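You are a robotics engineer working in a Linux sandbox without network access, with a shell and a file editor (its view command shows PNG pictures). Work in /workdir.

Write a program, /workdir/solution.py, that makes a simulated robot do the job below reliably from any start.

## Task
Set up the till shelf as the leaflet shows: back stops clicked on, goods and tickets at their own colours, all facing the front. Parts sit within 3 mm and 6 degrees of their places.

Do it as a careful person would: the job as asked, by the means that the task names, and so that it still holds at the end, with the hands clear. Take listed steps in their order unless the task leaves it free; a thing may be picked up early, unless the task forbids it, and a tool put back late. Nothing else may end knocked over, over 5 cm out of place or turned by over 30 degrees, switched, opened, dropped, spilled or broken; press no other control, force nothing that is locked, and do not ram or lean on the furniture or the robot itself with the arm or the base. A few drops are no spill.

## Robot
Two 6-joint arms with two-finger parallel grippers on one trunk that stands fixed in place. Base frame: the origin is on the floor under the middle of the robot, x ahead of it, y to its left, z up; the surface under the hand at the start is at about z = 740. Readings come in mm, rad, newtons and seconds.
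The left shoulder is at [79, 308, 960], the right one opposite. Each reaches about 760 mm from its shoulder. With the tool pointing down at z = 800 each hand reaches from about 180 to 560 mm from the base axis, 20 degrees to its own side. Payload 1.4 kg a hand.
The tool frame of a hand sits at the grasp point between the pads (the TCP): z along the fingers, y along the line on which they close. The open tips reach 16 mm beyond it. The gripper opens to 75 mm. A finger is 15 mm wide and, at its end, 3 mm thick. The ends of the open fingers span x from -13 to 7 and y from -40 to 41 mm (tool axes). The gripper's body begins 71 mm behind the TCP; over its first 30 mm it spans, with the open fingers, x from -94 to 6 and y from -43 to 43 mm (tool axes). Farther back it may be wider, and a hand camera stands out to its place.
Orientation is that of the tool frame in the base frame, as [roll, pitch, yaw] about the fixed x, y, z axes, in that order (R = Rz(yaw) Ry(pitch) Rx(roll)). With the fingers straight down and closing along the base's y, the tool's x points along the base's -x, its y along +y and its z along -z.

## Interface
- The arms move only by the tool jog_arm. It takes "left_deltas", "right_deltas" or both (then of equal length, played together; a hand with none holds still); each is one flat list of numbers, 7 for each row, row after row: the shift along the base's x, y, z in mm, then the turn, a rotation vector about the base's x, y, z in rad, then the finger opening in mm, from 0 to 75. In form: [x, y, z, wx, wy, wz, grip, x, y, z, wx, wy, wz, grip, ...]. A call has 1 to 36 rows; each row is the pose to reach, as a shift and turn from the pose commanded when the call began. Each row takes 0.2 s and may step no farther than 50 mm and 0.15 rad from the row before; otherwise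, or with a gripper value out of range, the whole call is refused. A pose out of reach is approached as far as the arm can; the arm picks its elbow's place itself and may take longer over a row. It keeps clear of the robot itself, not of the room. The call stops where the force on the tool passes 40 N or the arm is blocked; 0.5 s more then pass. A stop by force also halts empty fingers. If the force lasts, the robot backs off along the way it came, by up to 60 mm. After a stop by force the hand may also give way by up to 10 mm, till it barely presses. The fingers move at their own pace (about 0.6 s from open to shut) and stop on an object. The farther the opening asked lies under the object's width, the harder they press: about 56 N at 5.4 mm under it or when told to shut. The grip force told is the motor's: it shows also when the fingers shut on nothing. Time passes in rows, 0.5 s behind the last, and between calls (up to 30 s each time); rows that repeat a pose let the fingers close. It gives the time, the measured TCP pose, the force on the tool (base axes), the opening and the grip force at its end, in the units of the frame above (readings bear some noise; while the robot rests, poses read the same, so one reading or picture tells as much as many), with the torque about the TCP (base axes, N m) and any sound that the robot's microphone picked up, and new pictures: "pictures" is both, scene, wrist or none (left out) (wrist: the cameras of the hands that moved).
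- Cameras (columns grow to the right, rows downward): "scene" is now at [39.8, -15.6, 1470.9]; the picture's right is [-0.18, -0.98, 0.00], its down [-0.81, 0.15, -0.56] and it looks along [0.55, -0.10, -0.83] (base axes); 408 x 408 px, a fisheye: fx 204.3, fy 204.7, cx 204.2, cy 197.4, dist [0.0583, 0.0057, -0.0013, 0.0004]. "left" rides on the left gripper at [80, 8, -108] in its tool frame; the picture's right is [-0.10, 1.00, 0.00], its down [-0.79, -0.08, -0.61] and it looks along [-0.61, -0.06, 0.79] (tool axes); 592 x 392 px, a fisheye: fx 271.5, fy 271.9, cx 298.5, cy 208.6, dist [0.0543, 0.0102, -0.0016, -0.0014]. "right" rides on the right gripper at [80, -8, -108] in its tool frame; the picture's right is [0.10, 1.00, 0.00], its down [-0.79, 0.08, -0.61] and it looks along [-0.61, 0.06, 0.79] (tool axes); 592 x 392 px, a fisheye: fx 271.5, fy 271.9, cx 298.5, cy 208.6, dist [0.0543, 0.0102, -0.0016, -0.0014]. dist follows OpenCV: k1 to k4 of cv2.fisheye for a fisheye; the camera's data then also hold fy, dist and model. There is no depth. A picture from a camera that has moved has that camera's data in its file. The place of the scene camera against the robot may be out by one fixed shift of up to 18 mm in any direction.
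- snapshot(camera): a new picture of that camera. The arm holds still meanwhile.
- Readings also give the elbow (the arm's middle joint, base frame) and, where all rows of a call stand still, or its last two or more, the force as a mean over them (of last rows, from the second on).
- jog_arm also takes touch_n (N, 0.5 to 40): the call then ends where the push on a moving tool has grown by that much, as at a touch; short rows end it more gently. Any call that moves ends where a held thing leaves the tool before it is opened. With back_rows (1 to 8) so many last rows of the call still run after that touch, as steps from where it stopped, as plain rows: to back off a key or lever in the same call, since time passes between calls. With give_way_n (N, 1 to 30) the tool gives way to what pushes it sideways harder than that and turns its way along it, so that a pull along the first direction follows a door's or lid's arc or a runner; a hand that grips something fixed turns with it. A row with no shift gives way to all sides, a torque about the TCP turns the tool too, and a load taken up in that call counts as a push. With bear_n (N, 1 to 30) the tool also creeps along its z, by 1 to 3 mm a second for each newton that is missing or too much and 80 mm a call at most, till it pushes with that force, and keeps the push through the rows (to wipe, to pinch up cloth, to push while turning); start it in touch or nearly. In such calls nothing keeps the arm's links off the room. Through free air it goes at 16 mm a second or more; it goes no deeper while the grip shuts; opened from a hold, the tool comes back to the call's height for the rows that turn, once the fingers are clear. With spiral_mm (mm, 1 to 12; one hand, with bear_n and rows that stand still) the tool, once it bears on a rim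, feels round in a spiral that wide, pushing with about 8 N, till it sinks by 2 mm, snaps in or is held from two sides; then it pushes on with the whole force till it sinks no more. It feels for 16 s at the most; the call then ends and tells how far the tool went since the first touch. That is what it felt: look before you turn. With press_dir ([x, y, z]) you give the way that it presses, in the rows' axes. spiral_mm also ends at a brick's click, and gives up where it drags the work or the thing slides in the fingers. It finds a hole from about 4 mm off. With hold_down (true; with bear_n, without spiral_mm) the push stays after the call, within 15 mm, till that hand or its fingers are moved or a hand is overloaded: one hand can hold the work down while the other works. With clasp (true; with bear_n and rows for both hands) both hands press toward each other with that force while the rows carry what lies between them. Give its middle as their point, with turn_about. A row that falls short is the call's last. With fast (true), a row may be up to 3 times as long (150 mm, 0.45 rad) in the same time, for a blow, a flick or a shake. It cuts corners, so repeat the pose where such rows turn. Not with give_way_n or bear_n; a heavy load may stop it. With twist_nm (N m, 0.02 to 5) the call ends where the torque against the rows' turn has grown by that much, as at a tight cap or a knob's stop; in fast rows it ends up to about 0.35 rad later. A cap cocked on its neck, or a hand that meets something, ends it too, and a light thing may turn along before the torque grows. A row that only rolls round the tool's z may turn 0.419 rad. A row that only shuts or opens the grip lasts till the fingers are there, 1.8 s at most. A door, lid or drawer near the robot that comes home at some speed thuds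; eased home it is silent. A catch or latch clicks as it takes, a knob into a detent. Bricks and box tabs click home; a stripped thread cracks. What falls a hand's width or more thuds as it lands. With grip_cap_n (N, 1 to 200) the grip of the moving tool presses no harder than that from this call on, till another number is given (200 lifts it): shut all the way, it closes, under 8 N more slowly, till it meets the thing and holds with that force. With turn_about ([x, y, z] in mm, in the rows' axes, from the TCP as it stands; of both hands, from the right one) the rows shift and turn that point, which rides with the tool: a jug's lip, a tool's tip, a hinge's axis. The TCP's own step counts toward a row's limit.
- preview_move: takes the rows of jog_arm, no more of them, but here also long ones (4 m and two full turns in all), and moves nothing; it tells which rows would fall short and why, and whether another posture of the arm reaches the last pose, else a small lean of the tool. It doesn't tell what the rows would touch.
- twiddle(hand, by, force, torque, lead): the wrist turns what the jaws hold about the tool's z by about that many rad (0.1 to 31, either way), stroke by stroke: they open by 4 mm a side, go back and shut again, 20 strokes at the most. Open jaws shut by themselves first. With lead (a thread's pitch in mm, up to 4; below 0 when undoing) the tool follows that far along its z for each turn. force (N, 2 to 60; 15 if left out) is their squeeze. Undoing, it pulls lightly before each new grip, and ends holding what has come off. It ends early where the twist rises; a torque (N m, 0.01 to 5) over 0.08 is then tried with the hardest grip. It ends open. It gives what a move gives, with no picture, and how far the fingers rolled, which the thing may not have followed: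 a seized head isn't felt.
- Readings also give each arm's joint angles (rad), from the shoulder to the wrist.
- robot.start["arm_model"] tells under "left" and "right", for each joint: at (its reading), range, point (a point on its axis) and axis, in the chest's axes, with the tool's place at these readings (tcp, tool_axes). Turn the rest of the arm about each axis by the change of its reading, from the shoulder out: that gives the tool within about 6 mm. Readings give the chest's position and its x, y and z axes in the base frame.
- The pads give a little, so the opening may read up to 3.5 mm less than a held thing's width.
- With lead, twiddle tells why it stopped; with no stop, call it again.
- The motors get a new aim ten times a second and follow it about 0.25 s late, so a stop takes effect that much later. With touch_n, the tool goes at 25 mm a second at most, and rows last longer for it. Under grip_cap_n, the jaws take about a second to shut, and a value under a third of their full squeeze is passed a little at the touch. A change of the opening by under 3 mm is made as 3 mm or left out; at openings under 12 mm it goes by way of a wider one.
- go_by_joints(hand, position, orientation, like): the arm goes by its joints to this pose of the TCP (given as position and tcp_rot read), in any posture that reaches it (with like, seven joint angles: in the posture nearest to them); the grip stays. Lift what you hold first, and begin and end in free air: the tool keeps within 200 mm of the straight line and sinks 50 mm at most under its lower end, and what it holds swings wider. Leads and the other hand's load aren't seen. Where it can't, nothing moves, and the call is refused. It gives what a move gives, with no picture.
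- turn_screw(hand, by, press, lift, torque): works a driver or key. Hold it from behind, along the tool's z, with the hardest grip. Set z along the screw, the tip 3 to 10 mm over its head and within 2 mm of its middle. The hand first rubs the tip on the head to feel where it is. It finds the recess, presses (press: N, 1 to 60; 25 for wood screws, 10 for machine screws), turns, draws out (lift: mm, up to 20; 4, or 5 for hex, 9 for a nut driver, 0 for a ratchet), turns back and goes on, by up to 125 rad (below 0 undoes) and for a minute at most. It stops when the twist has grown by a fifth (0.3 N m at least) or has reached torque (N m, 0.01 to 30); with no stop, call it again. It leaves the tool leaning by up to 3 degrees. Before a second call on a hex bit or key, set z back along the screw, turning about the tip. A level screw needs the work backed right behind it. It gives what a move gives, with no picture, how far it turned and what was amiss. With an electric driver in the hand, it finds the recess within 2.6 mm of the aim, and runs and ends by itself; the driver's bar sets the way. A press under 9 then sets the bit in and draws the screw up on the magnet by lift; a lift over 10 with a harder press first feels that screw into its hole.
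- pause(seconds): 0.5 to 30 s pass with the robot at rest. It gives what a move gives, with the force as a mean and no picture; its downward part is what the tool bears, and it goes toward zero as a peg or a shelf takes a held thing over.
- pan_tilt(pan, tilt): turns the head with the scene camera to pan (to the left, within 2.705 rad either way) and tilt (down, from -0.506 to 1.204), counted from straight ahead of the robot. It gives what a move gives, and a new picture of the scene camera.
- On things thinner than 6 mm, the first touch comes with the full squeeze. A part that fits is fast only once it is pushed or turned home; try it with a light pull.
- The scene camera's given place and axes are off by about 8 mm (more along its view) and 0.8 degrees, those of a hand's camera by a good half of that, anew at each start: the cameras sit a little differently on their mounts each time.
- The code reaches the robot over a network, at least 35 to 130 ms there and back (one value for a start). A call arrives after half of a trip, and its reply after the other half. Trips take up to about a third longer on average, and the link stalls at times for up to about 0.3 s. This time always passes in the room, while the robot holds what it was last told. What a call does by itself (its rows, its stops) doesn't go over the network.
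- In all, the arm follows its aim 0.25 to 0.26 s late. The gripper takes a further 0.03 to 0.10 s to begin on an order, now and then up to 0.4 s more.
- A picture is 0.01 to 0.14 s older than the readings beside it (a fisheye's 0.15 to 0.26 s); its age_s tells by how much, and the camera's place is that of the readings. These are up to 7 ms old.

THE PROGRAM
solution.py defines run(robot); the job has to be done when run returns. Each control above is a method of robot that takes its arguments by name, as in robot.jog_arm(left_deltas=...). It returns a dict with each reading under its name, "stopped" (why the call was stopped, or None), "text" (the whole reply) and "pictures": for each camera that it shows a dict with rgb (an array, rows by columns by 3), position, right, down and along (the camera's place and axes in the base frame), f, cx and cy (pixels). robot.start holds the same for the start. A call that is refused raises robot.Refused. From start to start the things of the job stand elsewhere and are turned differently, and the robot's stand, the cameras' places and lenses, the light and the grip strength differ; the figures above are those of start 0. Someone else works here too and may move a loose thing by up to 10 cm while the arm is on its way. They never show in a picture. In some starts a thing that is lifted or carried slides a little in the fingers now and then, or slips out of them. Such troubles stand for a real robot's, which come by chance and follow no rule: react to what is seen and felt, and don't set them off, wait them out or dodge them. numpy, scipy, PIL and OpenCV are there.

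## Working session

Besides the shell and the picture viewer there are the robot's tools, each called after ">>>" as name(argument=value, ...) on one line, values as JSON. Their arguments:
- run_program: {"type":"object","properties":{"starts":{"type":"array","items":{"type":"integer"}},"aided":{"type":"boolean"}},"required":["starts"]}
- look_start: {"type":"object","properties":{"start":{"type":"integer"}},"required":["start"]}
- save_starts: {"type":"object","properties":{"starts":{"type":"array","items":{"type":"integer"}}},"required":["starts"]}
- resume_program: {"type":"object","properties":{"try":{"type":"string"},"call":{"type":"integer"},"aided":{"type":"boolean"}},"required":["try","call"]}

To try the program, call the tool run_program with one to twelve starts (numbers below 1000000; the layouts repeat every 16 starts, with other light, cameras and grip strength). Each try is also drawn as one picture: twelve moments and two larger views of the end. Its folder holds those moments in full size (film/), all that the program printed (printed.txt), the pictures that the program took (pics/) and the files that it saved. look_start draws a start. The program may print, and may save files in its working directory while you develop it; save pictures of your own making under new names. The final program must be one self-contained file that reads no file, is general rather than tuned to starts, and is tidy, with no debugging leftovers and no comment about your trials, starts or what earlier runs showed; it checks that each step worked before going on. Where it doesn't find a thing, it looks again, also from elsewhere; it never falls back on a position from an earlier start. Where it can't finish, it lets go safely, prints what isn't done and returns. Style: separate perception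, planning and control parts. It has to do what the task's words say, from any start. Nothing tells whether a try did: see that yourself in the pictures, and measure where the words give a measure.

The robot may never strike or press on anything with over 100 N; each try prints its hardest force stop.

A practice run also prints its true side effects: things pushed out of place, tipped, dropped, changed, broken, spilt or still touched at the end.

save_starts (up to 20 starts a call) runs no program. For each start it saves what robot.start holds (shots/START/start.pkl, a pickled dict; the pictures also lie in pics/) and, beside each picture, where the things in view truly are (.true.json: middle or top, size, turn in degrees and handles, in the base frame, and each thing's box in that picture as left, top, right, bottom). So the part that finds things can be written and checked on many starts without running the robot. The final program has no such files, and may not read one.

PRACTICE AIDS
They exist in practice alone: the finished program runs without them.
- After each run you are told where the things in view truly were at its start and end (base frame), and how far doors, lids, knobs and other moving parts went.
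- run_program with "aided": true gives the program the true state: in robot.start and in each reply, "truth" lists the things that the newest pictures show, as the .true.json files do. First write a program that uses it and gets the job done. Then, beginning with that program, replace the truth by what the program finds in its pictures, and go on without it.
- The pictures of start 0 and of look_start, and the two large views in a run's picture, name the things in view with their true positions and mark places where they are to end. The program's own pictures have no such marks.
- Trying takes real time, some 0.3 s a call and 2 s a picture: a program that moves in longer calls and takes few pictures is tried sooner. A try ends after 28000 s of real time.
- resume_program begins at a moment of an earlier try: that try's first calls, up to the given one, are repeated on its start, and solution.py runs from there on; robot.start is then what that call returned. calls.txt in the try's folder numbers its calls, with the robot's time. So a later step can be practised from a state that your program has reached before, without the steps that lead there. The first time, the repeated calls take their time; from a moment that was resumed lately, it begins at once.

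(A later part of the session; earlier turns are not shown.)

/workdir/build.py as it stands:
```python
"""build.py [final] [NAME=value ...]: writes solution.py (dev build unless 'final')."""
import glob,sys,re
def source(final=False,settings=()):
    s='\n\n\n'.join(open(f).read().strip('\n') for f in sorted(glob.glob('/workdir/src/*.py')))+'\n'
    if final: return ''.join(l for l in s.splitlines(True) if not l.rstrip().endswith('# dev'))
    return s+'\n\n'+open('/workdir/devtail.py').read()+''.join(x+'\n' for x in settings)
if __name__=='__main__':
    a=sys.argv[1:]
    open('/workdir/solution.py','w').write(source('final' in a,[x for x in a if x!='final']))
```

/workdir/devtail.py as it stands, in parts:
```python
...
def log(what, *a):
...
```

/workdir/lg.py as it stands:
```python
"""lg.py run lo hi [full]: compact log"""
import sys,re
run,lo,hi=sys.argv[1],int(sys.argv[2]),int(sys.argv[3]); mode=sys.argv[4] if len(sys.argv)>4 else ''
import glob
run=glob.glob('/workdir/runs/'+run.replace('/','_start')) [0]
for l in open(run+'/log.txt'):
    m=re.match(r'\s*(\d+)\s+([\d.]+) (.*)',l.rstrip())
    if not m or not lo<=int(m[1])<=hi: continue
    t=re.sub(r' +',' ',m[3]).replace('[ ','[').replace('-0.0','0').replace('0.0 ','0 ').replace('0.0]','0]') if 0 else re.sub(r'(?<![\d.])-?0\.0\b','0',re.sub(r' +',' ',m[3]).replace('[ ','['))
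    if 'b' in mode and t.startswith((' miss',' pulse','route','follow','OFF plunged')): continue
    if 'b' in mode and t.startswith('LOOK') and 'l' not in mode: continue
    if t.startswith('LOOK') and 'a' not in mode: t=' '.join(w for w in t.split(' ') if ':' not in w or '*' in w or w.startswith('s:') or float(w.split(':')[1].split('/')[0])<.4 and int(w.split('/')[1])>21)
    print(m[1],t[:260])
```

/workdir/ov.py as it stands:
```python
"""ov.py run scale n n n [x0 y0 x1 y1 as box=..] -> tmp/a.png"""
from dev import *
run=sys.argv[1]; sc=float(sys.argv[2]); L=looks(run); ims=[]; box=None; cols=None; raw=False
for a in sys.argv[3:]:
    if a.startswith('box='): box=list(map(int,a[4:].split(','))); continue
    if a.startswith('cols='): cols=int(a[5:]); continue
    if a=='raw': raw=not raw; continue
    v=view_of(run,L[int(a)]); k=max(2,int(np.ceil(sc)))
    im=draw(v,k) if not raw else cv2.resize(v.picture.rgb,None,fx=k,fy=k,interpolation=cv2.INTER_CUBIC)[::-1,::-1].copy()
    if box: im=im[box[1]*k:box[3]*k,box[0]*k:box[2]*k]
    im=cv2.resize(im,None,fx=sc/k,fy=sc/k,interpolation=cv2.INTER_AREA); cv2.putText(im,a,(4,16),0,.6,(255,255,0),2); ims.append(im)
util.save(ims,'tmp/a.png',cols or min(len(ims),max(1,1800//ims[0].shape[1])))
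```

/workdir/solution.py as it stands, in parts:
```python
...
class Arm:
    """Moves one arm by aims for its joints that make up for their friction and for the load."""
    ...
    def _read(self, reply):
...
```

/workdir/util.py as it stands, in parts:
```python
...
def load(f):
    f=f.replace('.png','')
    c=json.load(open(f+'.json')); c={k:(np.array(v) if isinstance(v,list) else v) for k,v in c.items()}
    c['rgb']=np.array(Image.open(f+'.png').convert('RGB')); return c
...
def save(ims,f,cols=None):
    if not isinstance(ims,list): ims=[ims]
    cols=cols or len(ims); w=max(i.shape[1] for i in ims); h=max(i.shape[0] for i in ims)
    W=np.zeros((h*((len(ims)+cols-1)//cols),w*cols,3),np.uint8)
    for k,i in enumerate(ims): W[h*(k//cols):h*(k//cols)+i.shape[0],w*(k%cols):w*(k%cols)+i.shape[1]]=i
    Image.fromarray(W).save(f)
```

View /workdir/tmp/a.png

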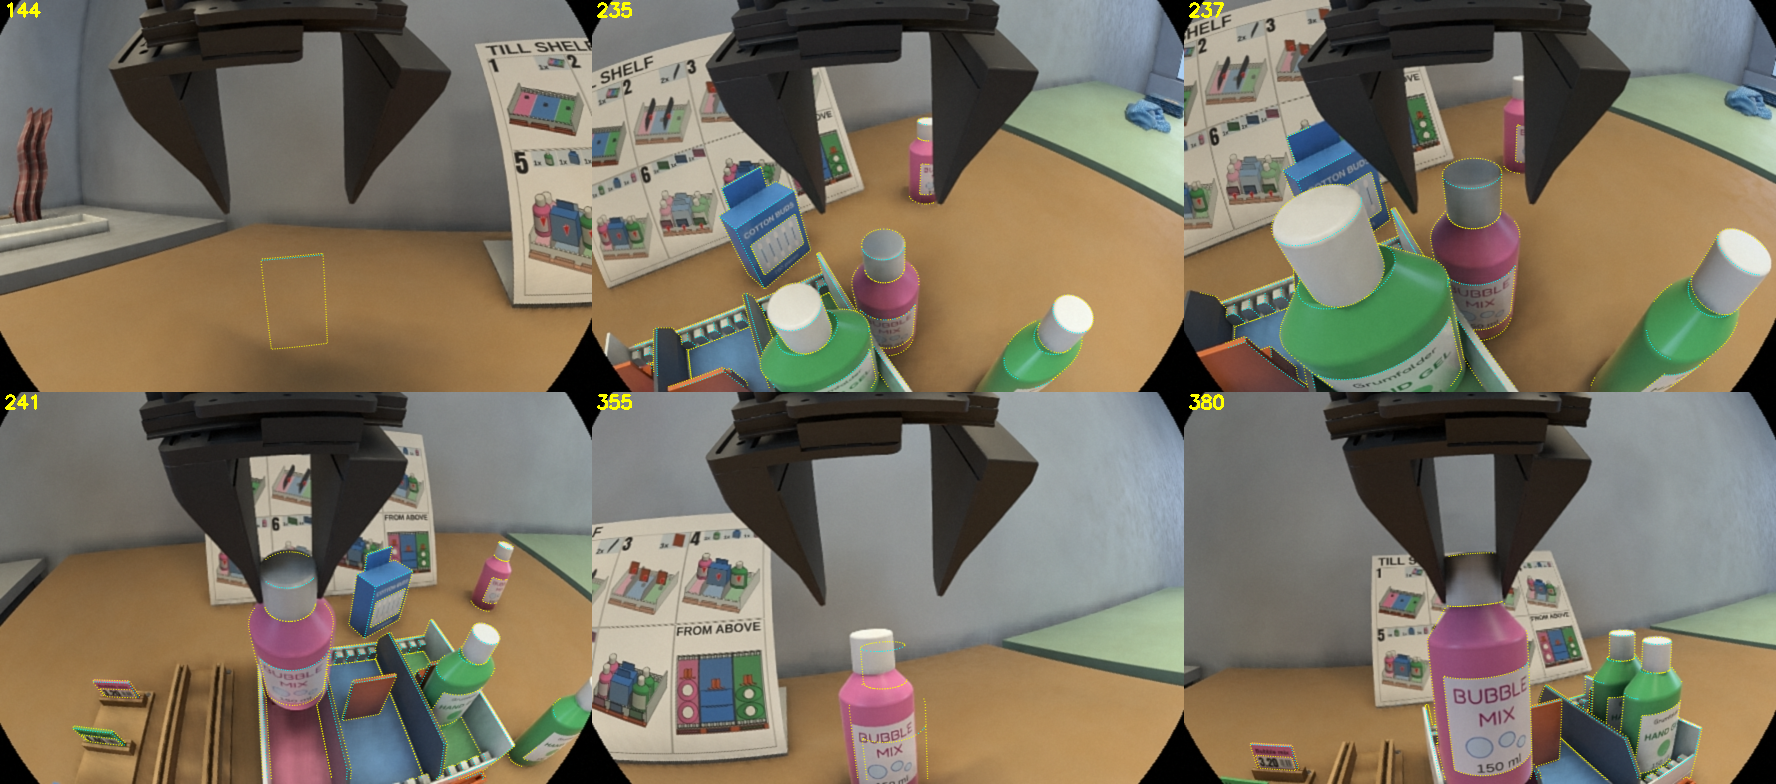

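```bash
cd /workdir; python lg.py 018/5 377 394 l | cut -c1-150; python - <<'E'
import pickle,numpy as np
np.set_printoptions(precision=2,suppress=True)
for e in pickle.load(open('/workdir/runs/018_start5/log.pkl','rb')):
    if e[0]=='send' and 379<=e[1]<=386: print(e[1],e[4],e[6])
E
python ov.py runs/018_start5 1 cols=3 380 382 384 2>&1 | tail -3
```

```text
377 grip 0 -> 26.7 N 59.7 None
378 follow l 3 rows, short [0 -12 1 -8 0 0] [0 -1 -1 1 0 0] mm [2.0 -0.9 8.9] open 26.7
378 route left [[412, 411, 1040], [412, 411, 954]]
379 follow l 20 rows, short [-2 -3 1 -18 -4 -3] [1 1 1 -1 -1 1] mm [3.1 -0.3 3.4] open 26.7
380 LOOK l tool [-2.6 -1.1 -0.4] [-1.0 0.3 0.8] grip [0.1 -0.1 0.4] [-0.1 -0.3 -0.1] s:0.42/82 d:0.38/53 pb*:0.79/187
381 follow l 3 rows, short [0 6 0 4 -1 4] [-1 1 1 -1 1 -1] mm [-0.7 -0.2 -2.4] open 26.7
381  miss [-0.3 0.1 -0.8 0 0.2 -0.1]
382 LOOK l tool [0.2 0.8 0.4] [-0.1 -0.2 0] grip [0 0 0] [0 -0.1 0] s:0.37/74 d:0.39/61 pb*:0.78/191
382  miss [-0.4 -0.3 -1.0 0.1 0.3 -0.1]
383  pulse [0 35 0 0 0 0] -> [2 23 -1 -37 -2 0]
383 OFF plunged front pink bottle [6.7 6.9 61.1] [0.2 -1.6 0.2]
384 LOOK l tool [0.4 -0.7 0.3] [0 -0.1 -0.2] grip [0 0.2 0] [0.1 0 0.5] s:0.41/70 d:0.38/65 pb*:0.75/202
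384 OFF seen front pink bottle [7.3 6.4 61.5] [0.3 -1.6 0.5]
384  miss [-4.0 -2.3 -0.5 -0.2 0.8 -0.2]
385  pulse [0 -14 0 43 0 2] -> [0 -22 -2 44 0 4]
385  miss [-0.3 -0.3 -1.2 0 0.3 -0.1]
386  pulse [0 7 0 4 0 0] -> [0 0 0 0 0 0]
386  miss [-0.3 -0.2 -1.1 0 0.3 -0.1]
387  pulse [0 7 0 4 0 0] -> [0 0 0 0 0 0]
387  miss [-0.3 -0.2 -1.1 0 0.3 -0.1]
388  pulse [0 7 0 4 0 0] -> [0 0 0 0 1 0]
388  miss [-0.3 -0.4 -1.1 0 0.3 -0.2]
389  pulse [0 7 0 5 -3 4] -> [0 1 0 1 -9 6]
389  miss [-0.4 0.6 -1.1 0 0.4 0.1]
390  pulse [0 7 0 5 5 0] -> [0 1 0 -1 2 1]
391 LOOK l tool [-0.2 -0.1 -0.5] [0 0.1 -0.1] grip [0 -0.2 0] [-0.1 0 -0.3] s:0.40/75 d:0.39/58 pb*:0.80/189
391  miss [-0.5 0.1 -0.9 0 0.3 0.2]
392  pulse [0 34 0 0 0 0] -> [-1 28 -7 -32 -2 -1]
392 OFF plunged front pink bottle [7.2 5.3 60.6] [0.1 -1.3 -0.6]
393 LOOK l tool [0.7 0.1 0.6] [0 -0.1 0] grip [0 0.1 -0.1] [0.1 0.1 0.1] s:0.51/67 pb*:0.78/204
393 OFF seen front pink bottle [8.1 5.5 61.2] [0.3 -1.4 -0.5]
393  miss [-4.3 -1.8 -0.4 -0.3 0.7 0.2]
394  pulse [0 -16 0 45 5 0] -> [-2 -23 -2 43 10 -1]
394  miss [-0.7 -0.5 -1.1 -0.2 0.1 0.1]
379 [ 0.39 -0.17  2.32  0.14 -0.46  0.46] [0.4, -0.1, -2.0]
381 [ 0.36 -0.1   2.32  0.03 -0.43  0.45] [-0.3, -0.8, -2.5]
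383 [ 0.36 -0.08  2.32 -0.01 -0.43  0.45] [-2.2, -0.7, 1.2]
385 [ 0.36 -0.1   2.32  0.04 -0.43  0.45] [0.7, 0.1, -0.2]
386 [ 0.36 -0.1   2.32  0.04 -0.43  0.45] [0.6, 0.1, -0.7]
```

```bash
cd /workdir; ls runs/018_start5/pics | grep scene.png | tr '\n' ' '; python - <<'E'
from dev import *
F=sorted(glob.glob('runs/018_start5/pics/*scene.png'))
ims=[]
for f in (F[6],F[8],F[10]):
    im=util.load(f)['rgb']; ims.append(cv2.resize(im[130:290,90:290],None,fx=3,fy=3,interpolation=cv2.INTER_CUBIC)); print(f)
util.save(ims,'tmp/a.png',3)
E
```

```text
000_scene.png 003_scene.png 005_scene.png 172_scene.png 174_scene.png 220_scene.png 222_scene.png 227_scene.png 229_scene.png 230_scene.png 232_scene.png 233_scene.png 235_scene.png 307_scene.png 309_scene.png 310_scene.png 312_scene.png 313_scene.png 315_scene.png 320_scene.png 322_scene.png 323_scene.png 325_scene.png 326_scene.png 328_scene.png 394_scene.png 396_scene.png 397_scene.png 399_scene.png 400_scene.png 402_scene.png runs/018_start5/pics/222_scene.png
runs/018_start5/pics/229_scene.png
runs/018_start5/pics/232_scene.png
```

View /workdir/tmp/a.png

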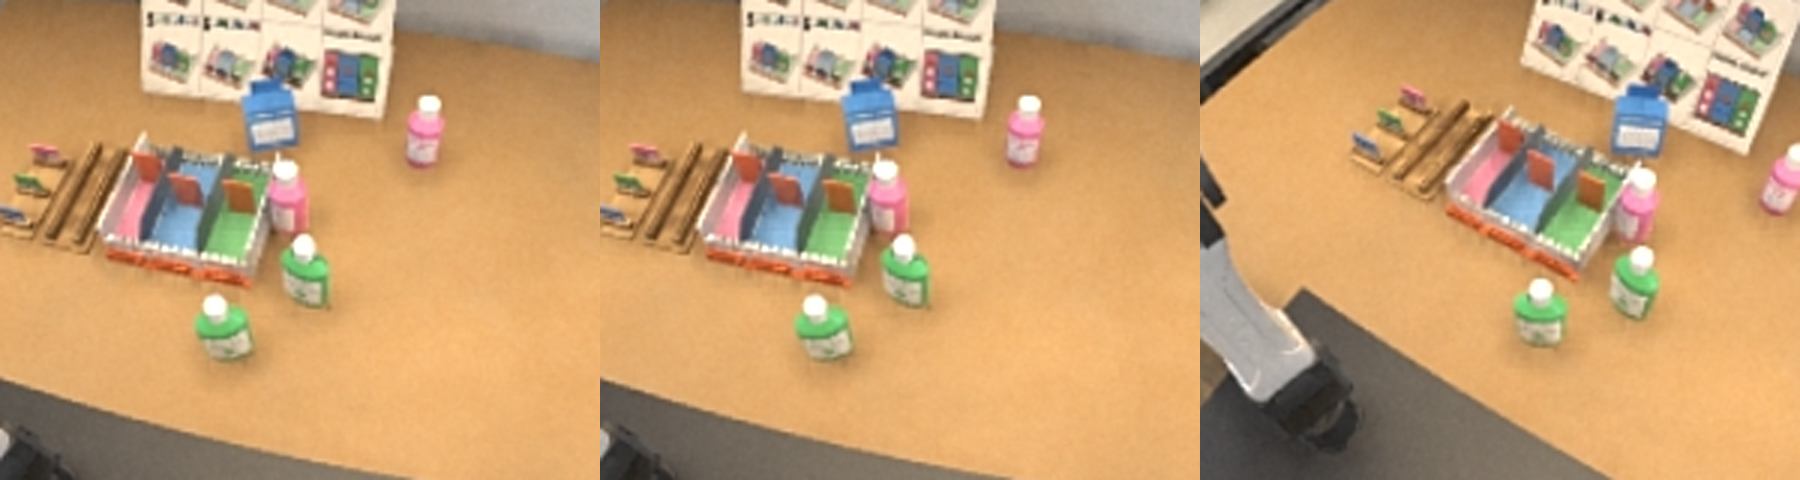

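```bash
cd /workdir; python - <<'E'
from dev import *
ims=[]
for f in ('309','396'):
    im=util.load('runs/018_start5/pics/%s_scene.png'%f)['rgb']; ims.append(cv2.resize(im[150:260,110:240],None,fx=4,fy=4,interpolation=cv2.INTER_CUBIC))
util.save(ims,'tmp/a.png',3)
E
```

```text
(no output)
```

View /workdir/tmp/a.png

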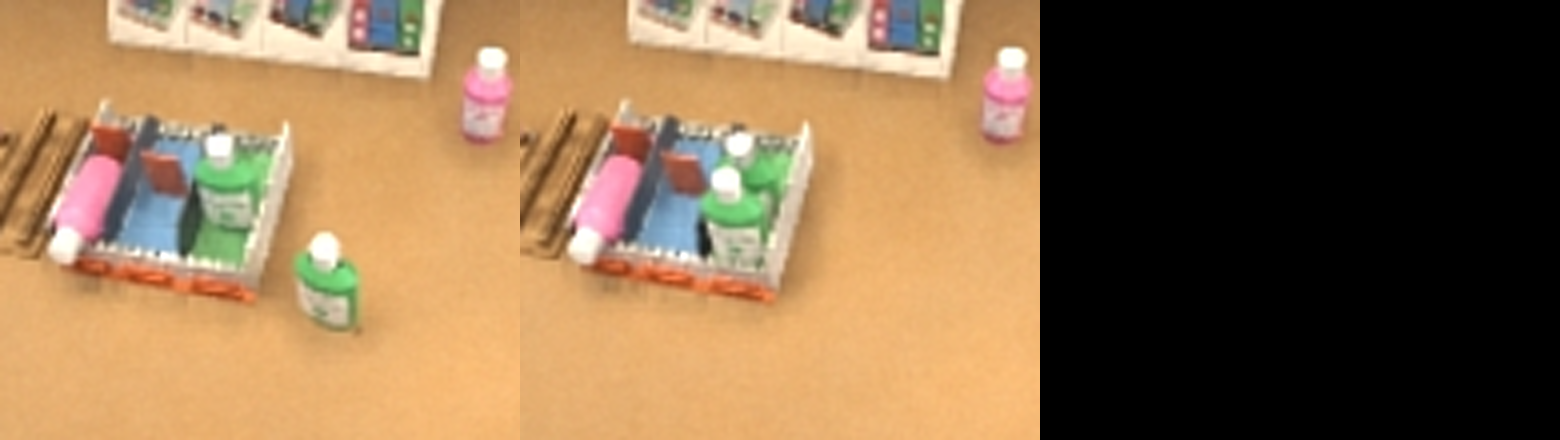

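```bash
cd /workdir; cat > exp10.py <<'E'
def _take(self, part):
    for cap in (3, 5, 7, 10, 13, 16, 20, 25, 30, 40):
        self.asked_opening = 0.0
        r = self.robot.jog_arm(**{self.side + '_deltas': [0] * 7 * 8}, grip_cap_n=cap); self._read(r)
        print(cap, self.opening, r[self.side + '_gripper_force'], r['time_s'], [l for l in r['text'].split('\n') if 'heard' in l])
        if 'heard' in r['text']: break
    raise RuntimeError
Arm.take = _take
E
python build.py "ONLY=['rear blue box']"; cat exp10.py >> solution.py
```

```text
(no output)
```

>>> run_program(starts=[0,5])

```text
start 0: the program ran to its end; ended at 45 s after 23 calls; force stops 0; side effects: ts goods11 is still touched; picture: runs/019_start0/film.png
truly, at the start (base frame, mm): shelf divider middle [540.0, 153.0, 775.0], turned -90.0 degrees; shelf divider middle [540.0, 107.0, 775.0], turned -90.0 degrees; bubble mix bottle middle [539.0, -269.0, 801.0], turned -85.0 degrees; bubble mix bottle middle [639.0, -370.0, 801.0], turned -102.0 degrees; pink price ticket middle [585.0, 225.0, 769.0], turned -90.0 degrees; cotton bud box middle [637.0, -256.0, 799.0], turned -115.0 degrees; cotton bud box middle [435.0, -390.0, 799.0], turned -98.0 degrees; blue price ticket middle [465.0, 225.0, 769.0], turned -90.0 degrees; hand gel bottle middle [465.0, -243.0, 803.0], turned -109.0 degrees; hand gel bottle middle [540.0, -378.0, 803.0], turned -106.0 degrees; green price ticket middle [525.0, 225.0, 769.0], turned -90.0 degrees; back stop middle [443.0, 295.0, 774.0], turned -82.0 degrees; back stop middle [540.0, 312.0, 774.0], turned -81.0 degrees; back stop middle [727.0, 272.0, 774.0], turned -95.0 degrees; till shelf middle [534.0, -50.0, 774.0], turned -90.0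 degrees
truly, at the end (base frame, mm): shelf divider middle [540.0, 153.0, 775.0], turned -90.0 degrees; shelf divider middle [540.0, 107.0, 775.0], turned -90.0 degrees; bubble mix bottle middle [539.0, -269.0, 801.0], turned -85.0 degrees; bubble mix bottle middle [639.0, -370.0, 801.0], turned -102.0 degrees; pink price ticket middle [585.0, 225.0, 769.0], turned -90.0 degrees; cotton bud box middle [637.0, -256.0, 799.0], turned -115.0 degrees; cotton bud box middle [435.0, -390.0, 799.0], turned -98.0 degrees; blue price ticket middle [465.0, 225.0, 769.0], turned -90.0 degrees; hand gel bottle middle [465.0, -243.0, 803.0], turned -109.0 degrees; hand gel bottle middle [540.0, -378.0, 803.0], turned -106.0 degrees; green price ticket middle [525.0, 225.0, 769.0], turned -90.0 degrees; back stop middle [443.0, 295.0, 774.0], turned -82.0 degrees; back stop middle [540.0, 312.0, 774.0], turned -81.0 degrees; back stop middle [727.0, 272.0, 774.0], turned -95.0 degrees; till shelf middle [534.0, -50.0, 774.0], turned -90.0 degrees
3 49.4 7.2 25.3 []
5 49.4 6.6 27.5 []
7 49.4 7.1 29.7 []
10 49.4 7.8 31.9 []
13 49.2 10.3 34.2 []
16 49.0 14.9 36.4 []
20 48.6 20.8 38.6 []
25 48.6 20.6 40.8 []
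30 48.4 26.5 43.0 []
40 48.2 32.6 45.3 []
   ~~~~~~~~~^^^^^^^^^^^^^^^
  File "solution.py", line 1531, in pick
    if not arm.take(part):
           ~~~~~~~~^^^^^^
  File "solution.py", line 1706, in _take
    raise RuntimeError
RuntimeError

wall 73 s, sim 45 s, calls 23

start 5: the program ran to its end; ended at 44 s after 23 calls; force stops 0; side effects: ts goods11 is still touched; picture: runs/019_start5/film.png
truly, at the start (base frame, mm): shelf divider middle [490.0, 503.0, 775.0], turned -90.0 degrees; shelf divider middle [490.0, 457.0, 775.0], turned -90.0 degrees; bubble mix bottle middle [490.0, 143.0, 801.0], turned -100.0 degrees; bubble mix bottle middle [667.0, -4.0, 801.0], turned -93.0 degrees; pink price ticket middle [535.0, 575.0, 769.0], turned -90.0 degrees; cotton bud box middle [655.0, 231.0, 799.0], turned -66.0 degrees; cotton bud box middle [481.0, 22.0, 799.0], turned -69.0 degrees; blue price ticket middle [415.0, 575.0, 769.0], turned -90.0 degrees; hand gel bottle middle [305.0, 195.0, 803.0], turned -64.0 degrees; hand gel bottle middle [401.0, 116.0, 803.0], turned -103.0 degrees; green price ticket middle [475.0, 575.0, 769.0], turned -90.0 degrees; back stop middle [332.0, 690.0, 774.0], turned -115.0 degrees; back stop middle [605.0, 558.0, 774.0], turned -56.0 degrees; back stop middle [647.0, 643.0, 774.0], turned -59.0 degrees; till shelf middle [484.0, 300.0, 774.0], turned -90.0 degrees
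truly, at the end (base frame, mm): shelf divider middle [490.0, 503.0, 775.0], turned -90.0 degrees; shelf divider middle [490.0, 457.0, 775.0], turned -90.0 degrees; bubble mix bottle middle [490.0, 143.0, 801.0], turned -100.0 degrees; bubble mix bottle middle [667.0, -4.0, 801.0], turned -93.0 degrees; pink price ticket middle [535.0, 575.0, 769.0], turned -90.0 degrees; cotton bud box middle [655.0, 231.0, 799.0], turned -66.0 degrees; cotton bud box middle [482.0, 23.0, 799.0], turned -69.0 degrees; blue price ticket middle [415.0, 575.0, 769.0], turned -90.0 degrees; hand gel bottle middle [305.0, 195.0, 803.0], turned -64.0 degrees; hand gel bottle middle [401.0, 116.0, 803.0], turned -103.0 degrees; green price ticket middle [475.0, 575.0, 769.0], turned -90.0 degrees; back stop middle [332.0, 690.0, 774.0], turned -115.0 degrees; back stop middle [605.0, 558.0, 774.0], turned -56.0 degrees; back stop middle [647.0, 643.0, 774.0], turned -59.0 degrees; till shelf middle [484.0, 300.0, 774.0], turned -90.0 degrees; leaflet middle [824.0, 280.0, 873.0], turned -89.0 degrees
3 49.3 7.9 25.1 []
5 49.3 8.1 27.2 []
7 49.3 7.8 29.4 []
10 49.3 7.8 31.5 []
13 49.0 11.1 33.7 []
16 48.7 15.9 35.8 []
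20 48.7 16.1 38.0 []
25 48.4 22.7 40.1 []
30 48.0 28.2 42.3 []
40 48.0 34.8 44.5 []
   ~~~~~~~~~^^^^^^^^^^^^^^^
  File "solution.py", line 1531, in pick
    if not arm.take(part):
           ~~~~~~~~^^^^^^
  File "solution.py", line 1706, in _take
    raise RuntimeError
RuntimeError

wall 70 s, sim 44 s, calls 23
```

```bash
cd /workdir; python lg.py 018/1 385 600 bl | grep -v PLAN | sed 's/tool \[[^]]*\] \[[^]]*\]//; s/ [bp]b:[^ ]*//g' | cut -c1-120 | tail -44
```

```text
421 OFF seen blue ticket [1.9 0.6 9.8] [-1.2 -5.3 -1.1]
422 OFF lowered blue ticket [2.3 -1.0 9.7] [-0.2 -0.9 -0.3]
424 LOOK l  grip [0.2 0 0.5] [-0.3 -1.5 0.3] s:0.85/326 bt*:0.76/104
424 OFF seated blue ticket [2.2 -0.5 9.4] [-0.2 -2.4 -0.3]
425 grip 54.0 -> 54.1 N 0 None
427 SOUGHT blue ticket [0.1 0 -0.2] [0 0.4 0.4] support 0.48
427 LOOK l  s:0.72/277 bt*:0.48/75
427 OFF left blue ticket [2.4 0.2 8.8] [-0.5 -1.5 0.2]
429 LOOK l  s:0.63/78 gt*:0.71/70
431 LOOK l  s:0.41/53 gt*:0.69/141 pt:0.02/38
432 grip 0 -> 46.9 N 52.6 None
435 LOOK l  grip [-0.2 0.3 0.2] [-0.1 -1.1 0.3] s:0.85/276 bt:0.23/109 gt*:0.61/146
438 LOOK l  grip [0 0.1 0.2] [0 -0.4 -0.5] s:0.81/261 bt:0.21/118 gt*:0.56/130
440 LOOK l  grip [0.7 -0.1 0] [0.1 -0.1 -0.5] s:0.84/291 bt:0.21/119 gt*:0.61/141
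447 LOOK l  grip [0 0 0] [0 0 -0.4] s:0.81/258 bt:0.20/117 gt*:0.55/130
454 LOOK l  grip [0 0 -0.1] [-0.3 -0.7 -0.2] s:0.85/264 bt:0.19/117 gt*:0.57/107
456 LOOK l  grip [0.2 -0.1 -0.1] [-0.2 -0.9 0.5] s:0.79/258 bt:0.15/119 gt*:0.64/120
456 OFF seen green ticket [0.4 0.4 11.5] [-1.6 -2.6 -0.6]
460 LOOK l  grip [0.4 0.1 0.1] [0.2 -1.4 0.1] s:0.83/254 bt:0.19/115 gt*:0.70/118
464 LOOK l  grip [0 0 0.1] [-0.1 -1.1 -0.4] s:0.83/249 bt:0.21/114 gt*:0.72/117
471 LOOK l  grip [-0.3 0.1 0] [0.1 -0.4 -0.8] s:0.84/251 bt:0.18/115 gt*:0.67/102
478 LOOK l  grip [0 0 0.1] [-0.2 -0.7 -0.2] s:0.82/254 bt:0.19/113 gt*:0.72/120
480 LOOK l  grip [-0.6 0.1 -0.1] [0 0.6 0.1] s:0.82/244 bt:0.17/116 gt*:0.61/117
480 OFF seen green ticket [-1.0 0.7 11.4] [-0.8 -3.4 -0.2]
488 LOOK l  grip [0.2 -0.1 0] [0 -0.2 -0.9] s:0.83/266 bt:0.15/112 gt*:0.65/113
495 LOOK l  grip [-0.1 0.1 0] [0 -0.3 -0.6] s:0.85/259 bt:0.18/111 gt*:0.64/105
502 LOOK l  grip [0 0 0] [-0.2 -0.4 -0.8] s:0.86/257 bt:0.18/110 gt*:0.65/109
509 LOOK l  grip [0.1 0 0] [-0.2 -0.3 -0.4] s:0.83/250 bt:0.18/112 gt*:0.69/114
511 LOOK l  grip [0.1 -0.1 0] [-0.4 -0.3 0.7] s:0.83/252 bt:0.14/112 gt*:0.67/120
511 OFF seen green ticket [0.3 0.2 12.3] [-3.3 -2.9 -0.9]
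519 LOOK l  grip [-0.1 0.1 0] [0.3 -0.1 -0.8] s:0.84/249 bt:0.19/111 gt*:0.65/107
526 LOOK l  grip [0 0 0] [-0.1 -0.1 -0.2] s:0.85/258 bt:0.21/112 gt*:0.68/113
533 LOOK l  grip [-0.1 -0.1 0] [-0.2 0 0.7] s:0.83/254 bt:0.16/112 gt*:0.67/119
540 LOOK l  grip [0 0 0] [0 -0.1 0.4] s:0.85/252 bt:0.20/112 gt*:0.68/121
542 LOOK l  grip [0.1 0 0] [0.1 -0.2 0.2] s:0.88/249 bt:0.19/113 gt*:0.68/120
542 OFF seen green ticket [0.8 -0.5 12.3] [-3.0 -3.6 -1.7]
550 LOOK l  grip [0 0 0] [0 0 -0.1] s:0.86/253 bt:0.19/112 gt*:0.66/121
557 LOOK l  grip [0 0 0] [0 0 0.3] s:0.88/254 bt:0.19/112 gt*:0.67/119
564 LOOK l  grip [0 0 0] [0 0 0.1] s:0.87/250 bt:0.18/113 gt*:0.66/121
571 LOOK l  grip [0.1 0.1 0] [0.2 -0.1 -0.3] s:0.85/278 bt:0.22/112 gt*:0.62/119
573 LOOK l  grip [-0.1 0 0] [-0.1 0 -0.1] s:0.84/251 bt:0.15/113 gt*:0.65/120
573 OFF seen green ticket [0.3 0.4 12.2] [-2.7 -3.3 -2.1]
573 SETBACK the green ticket does not go in
573 Traceback (most recent call last):
```

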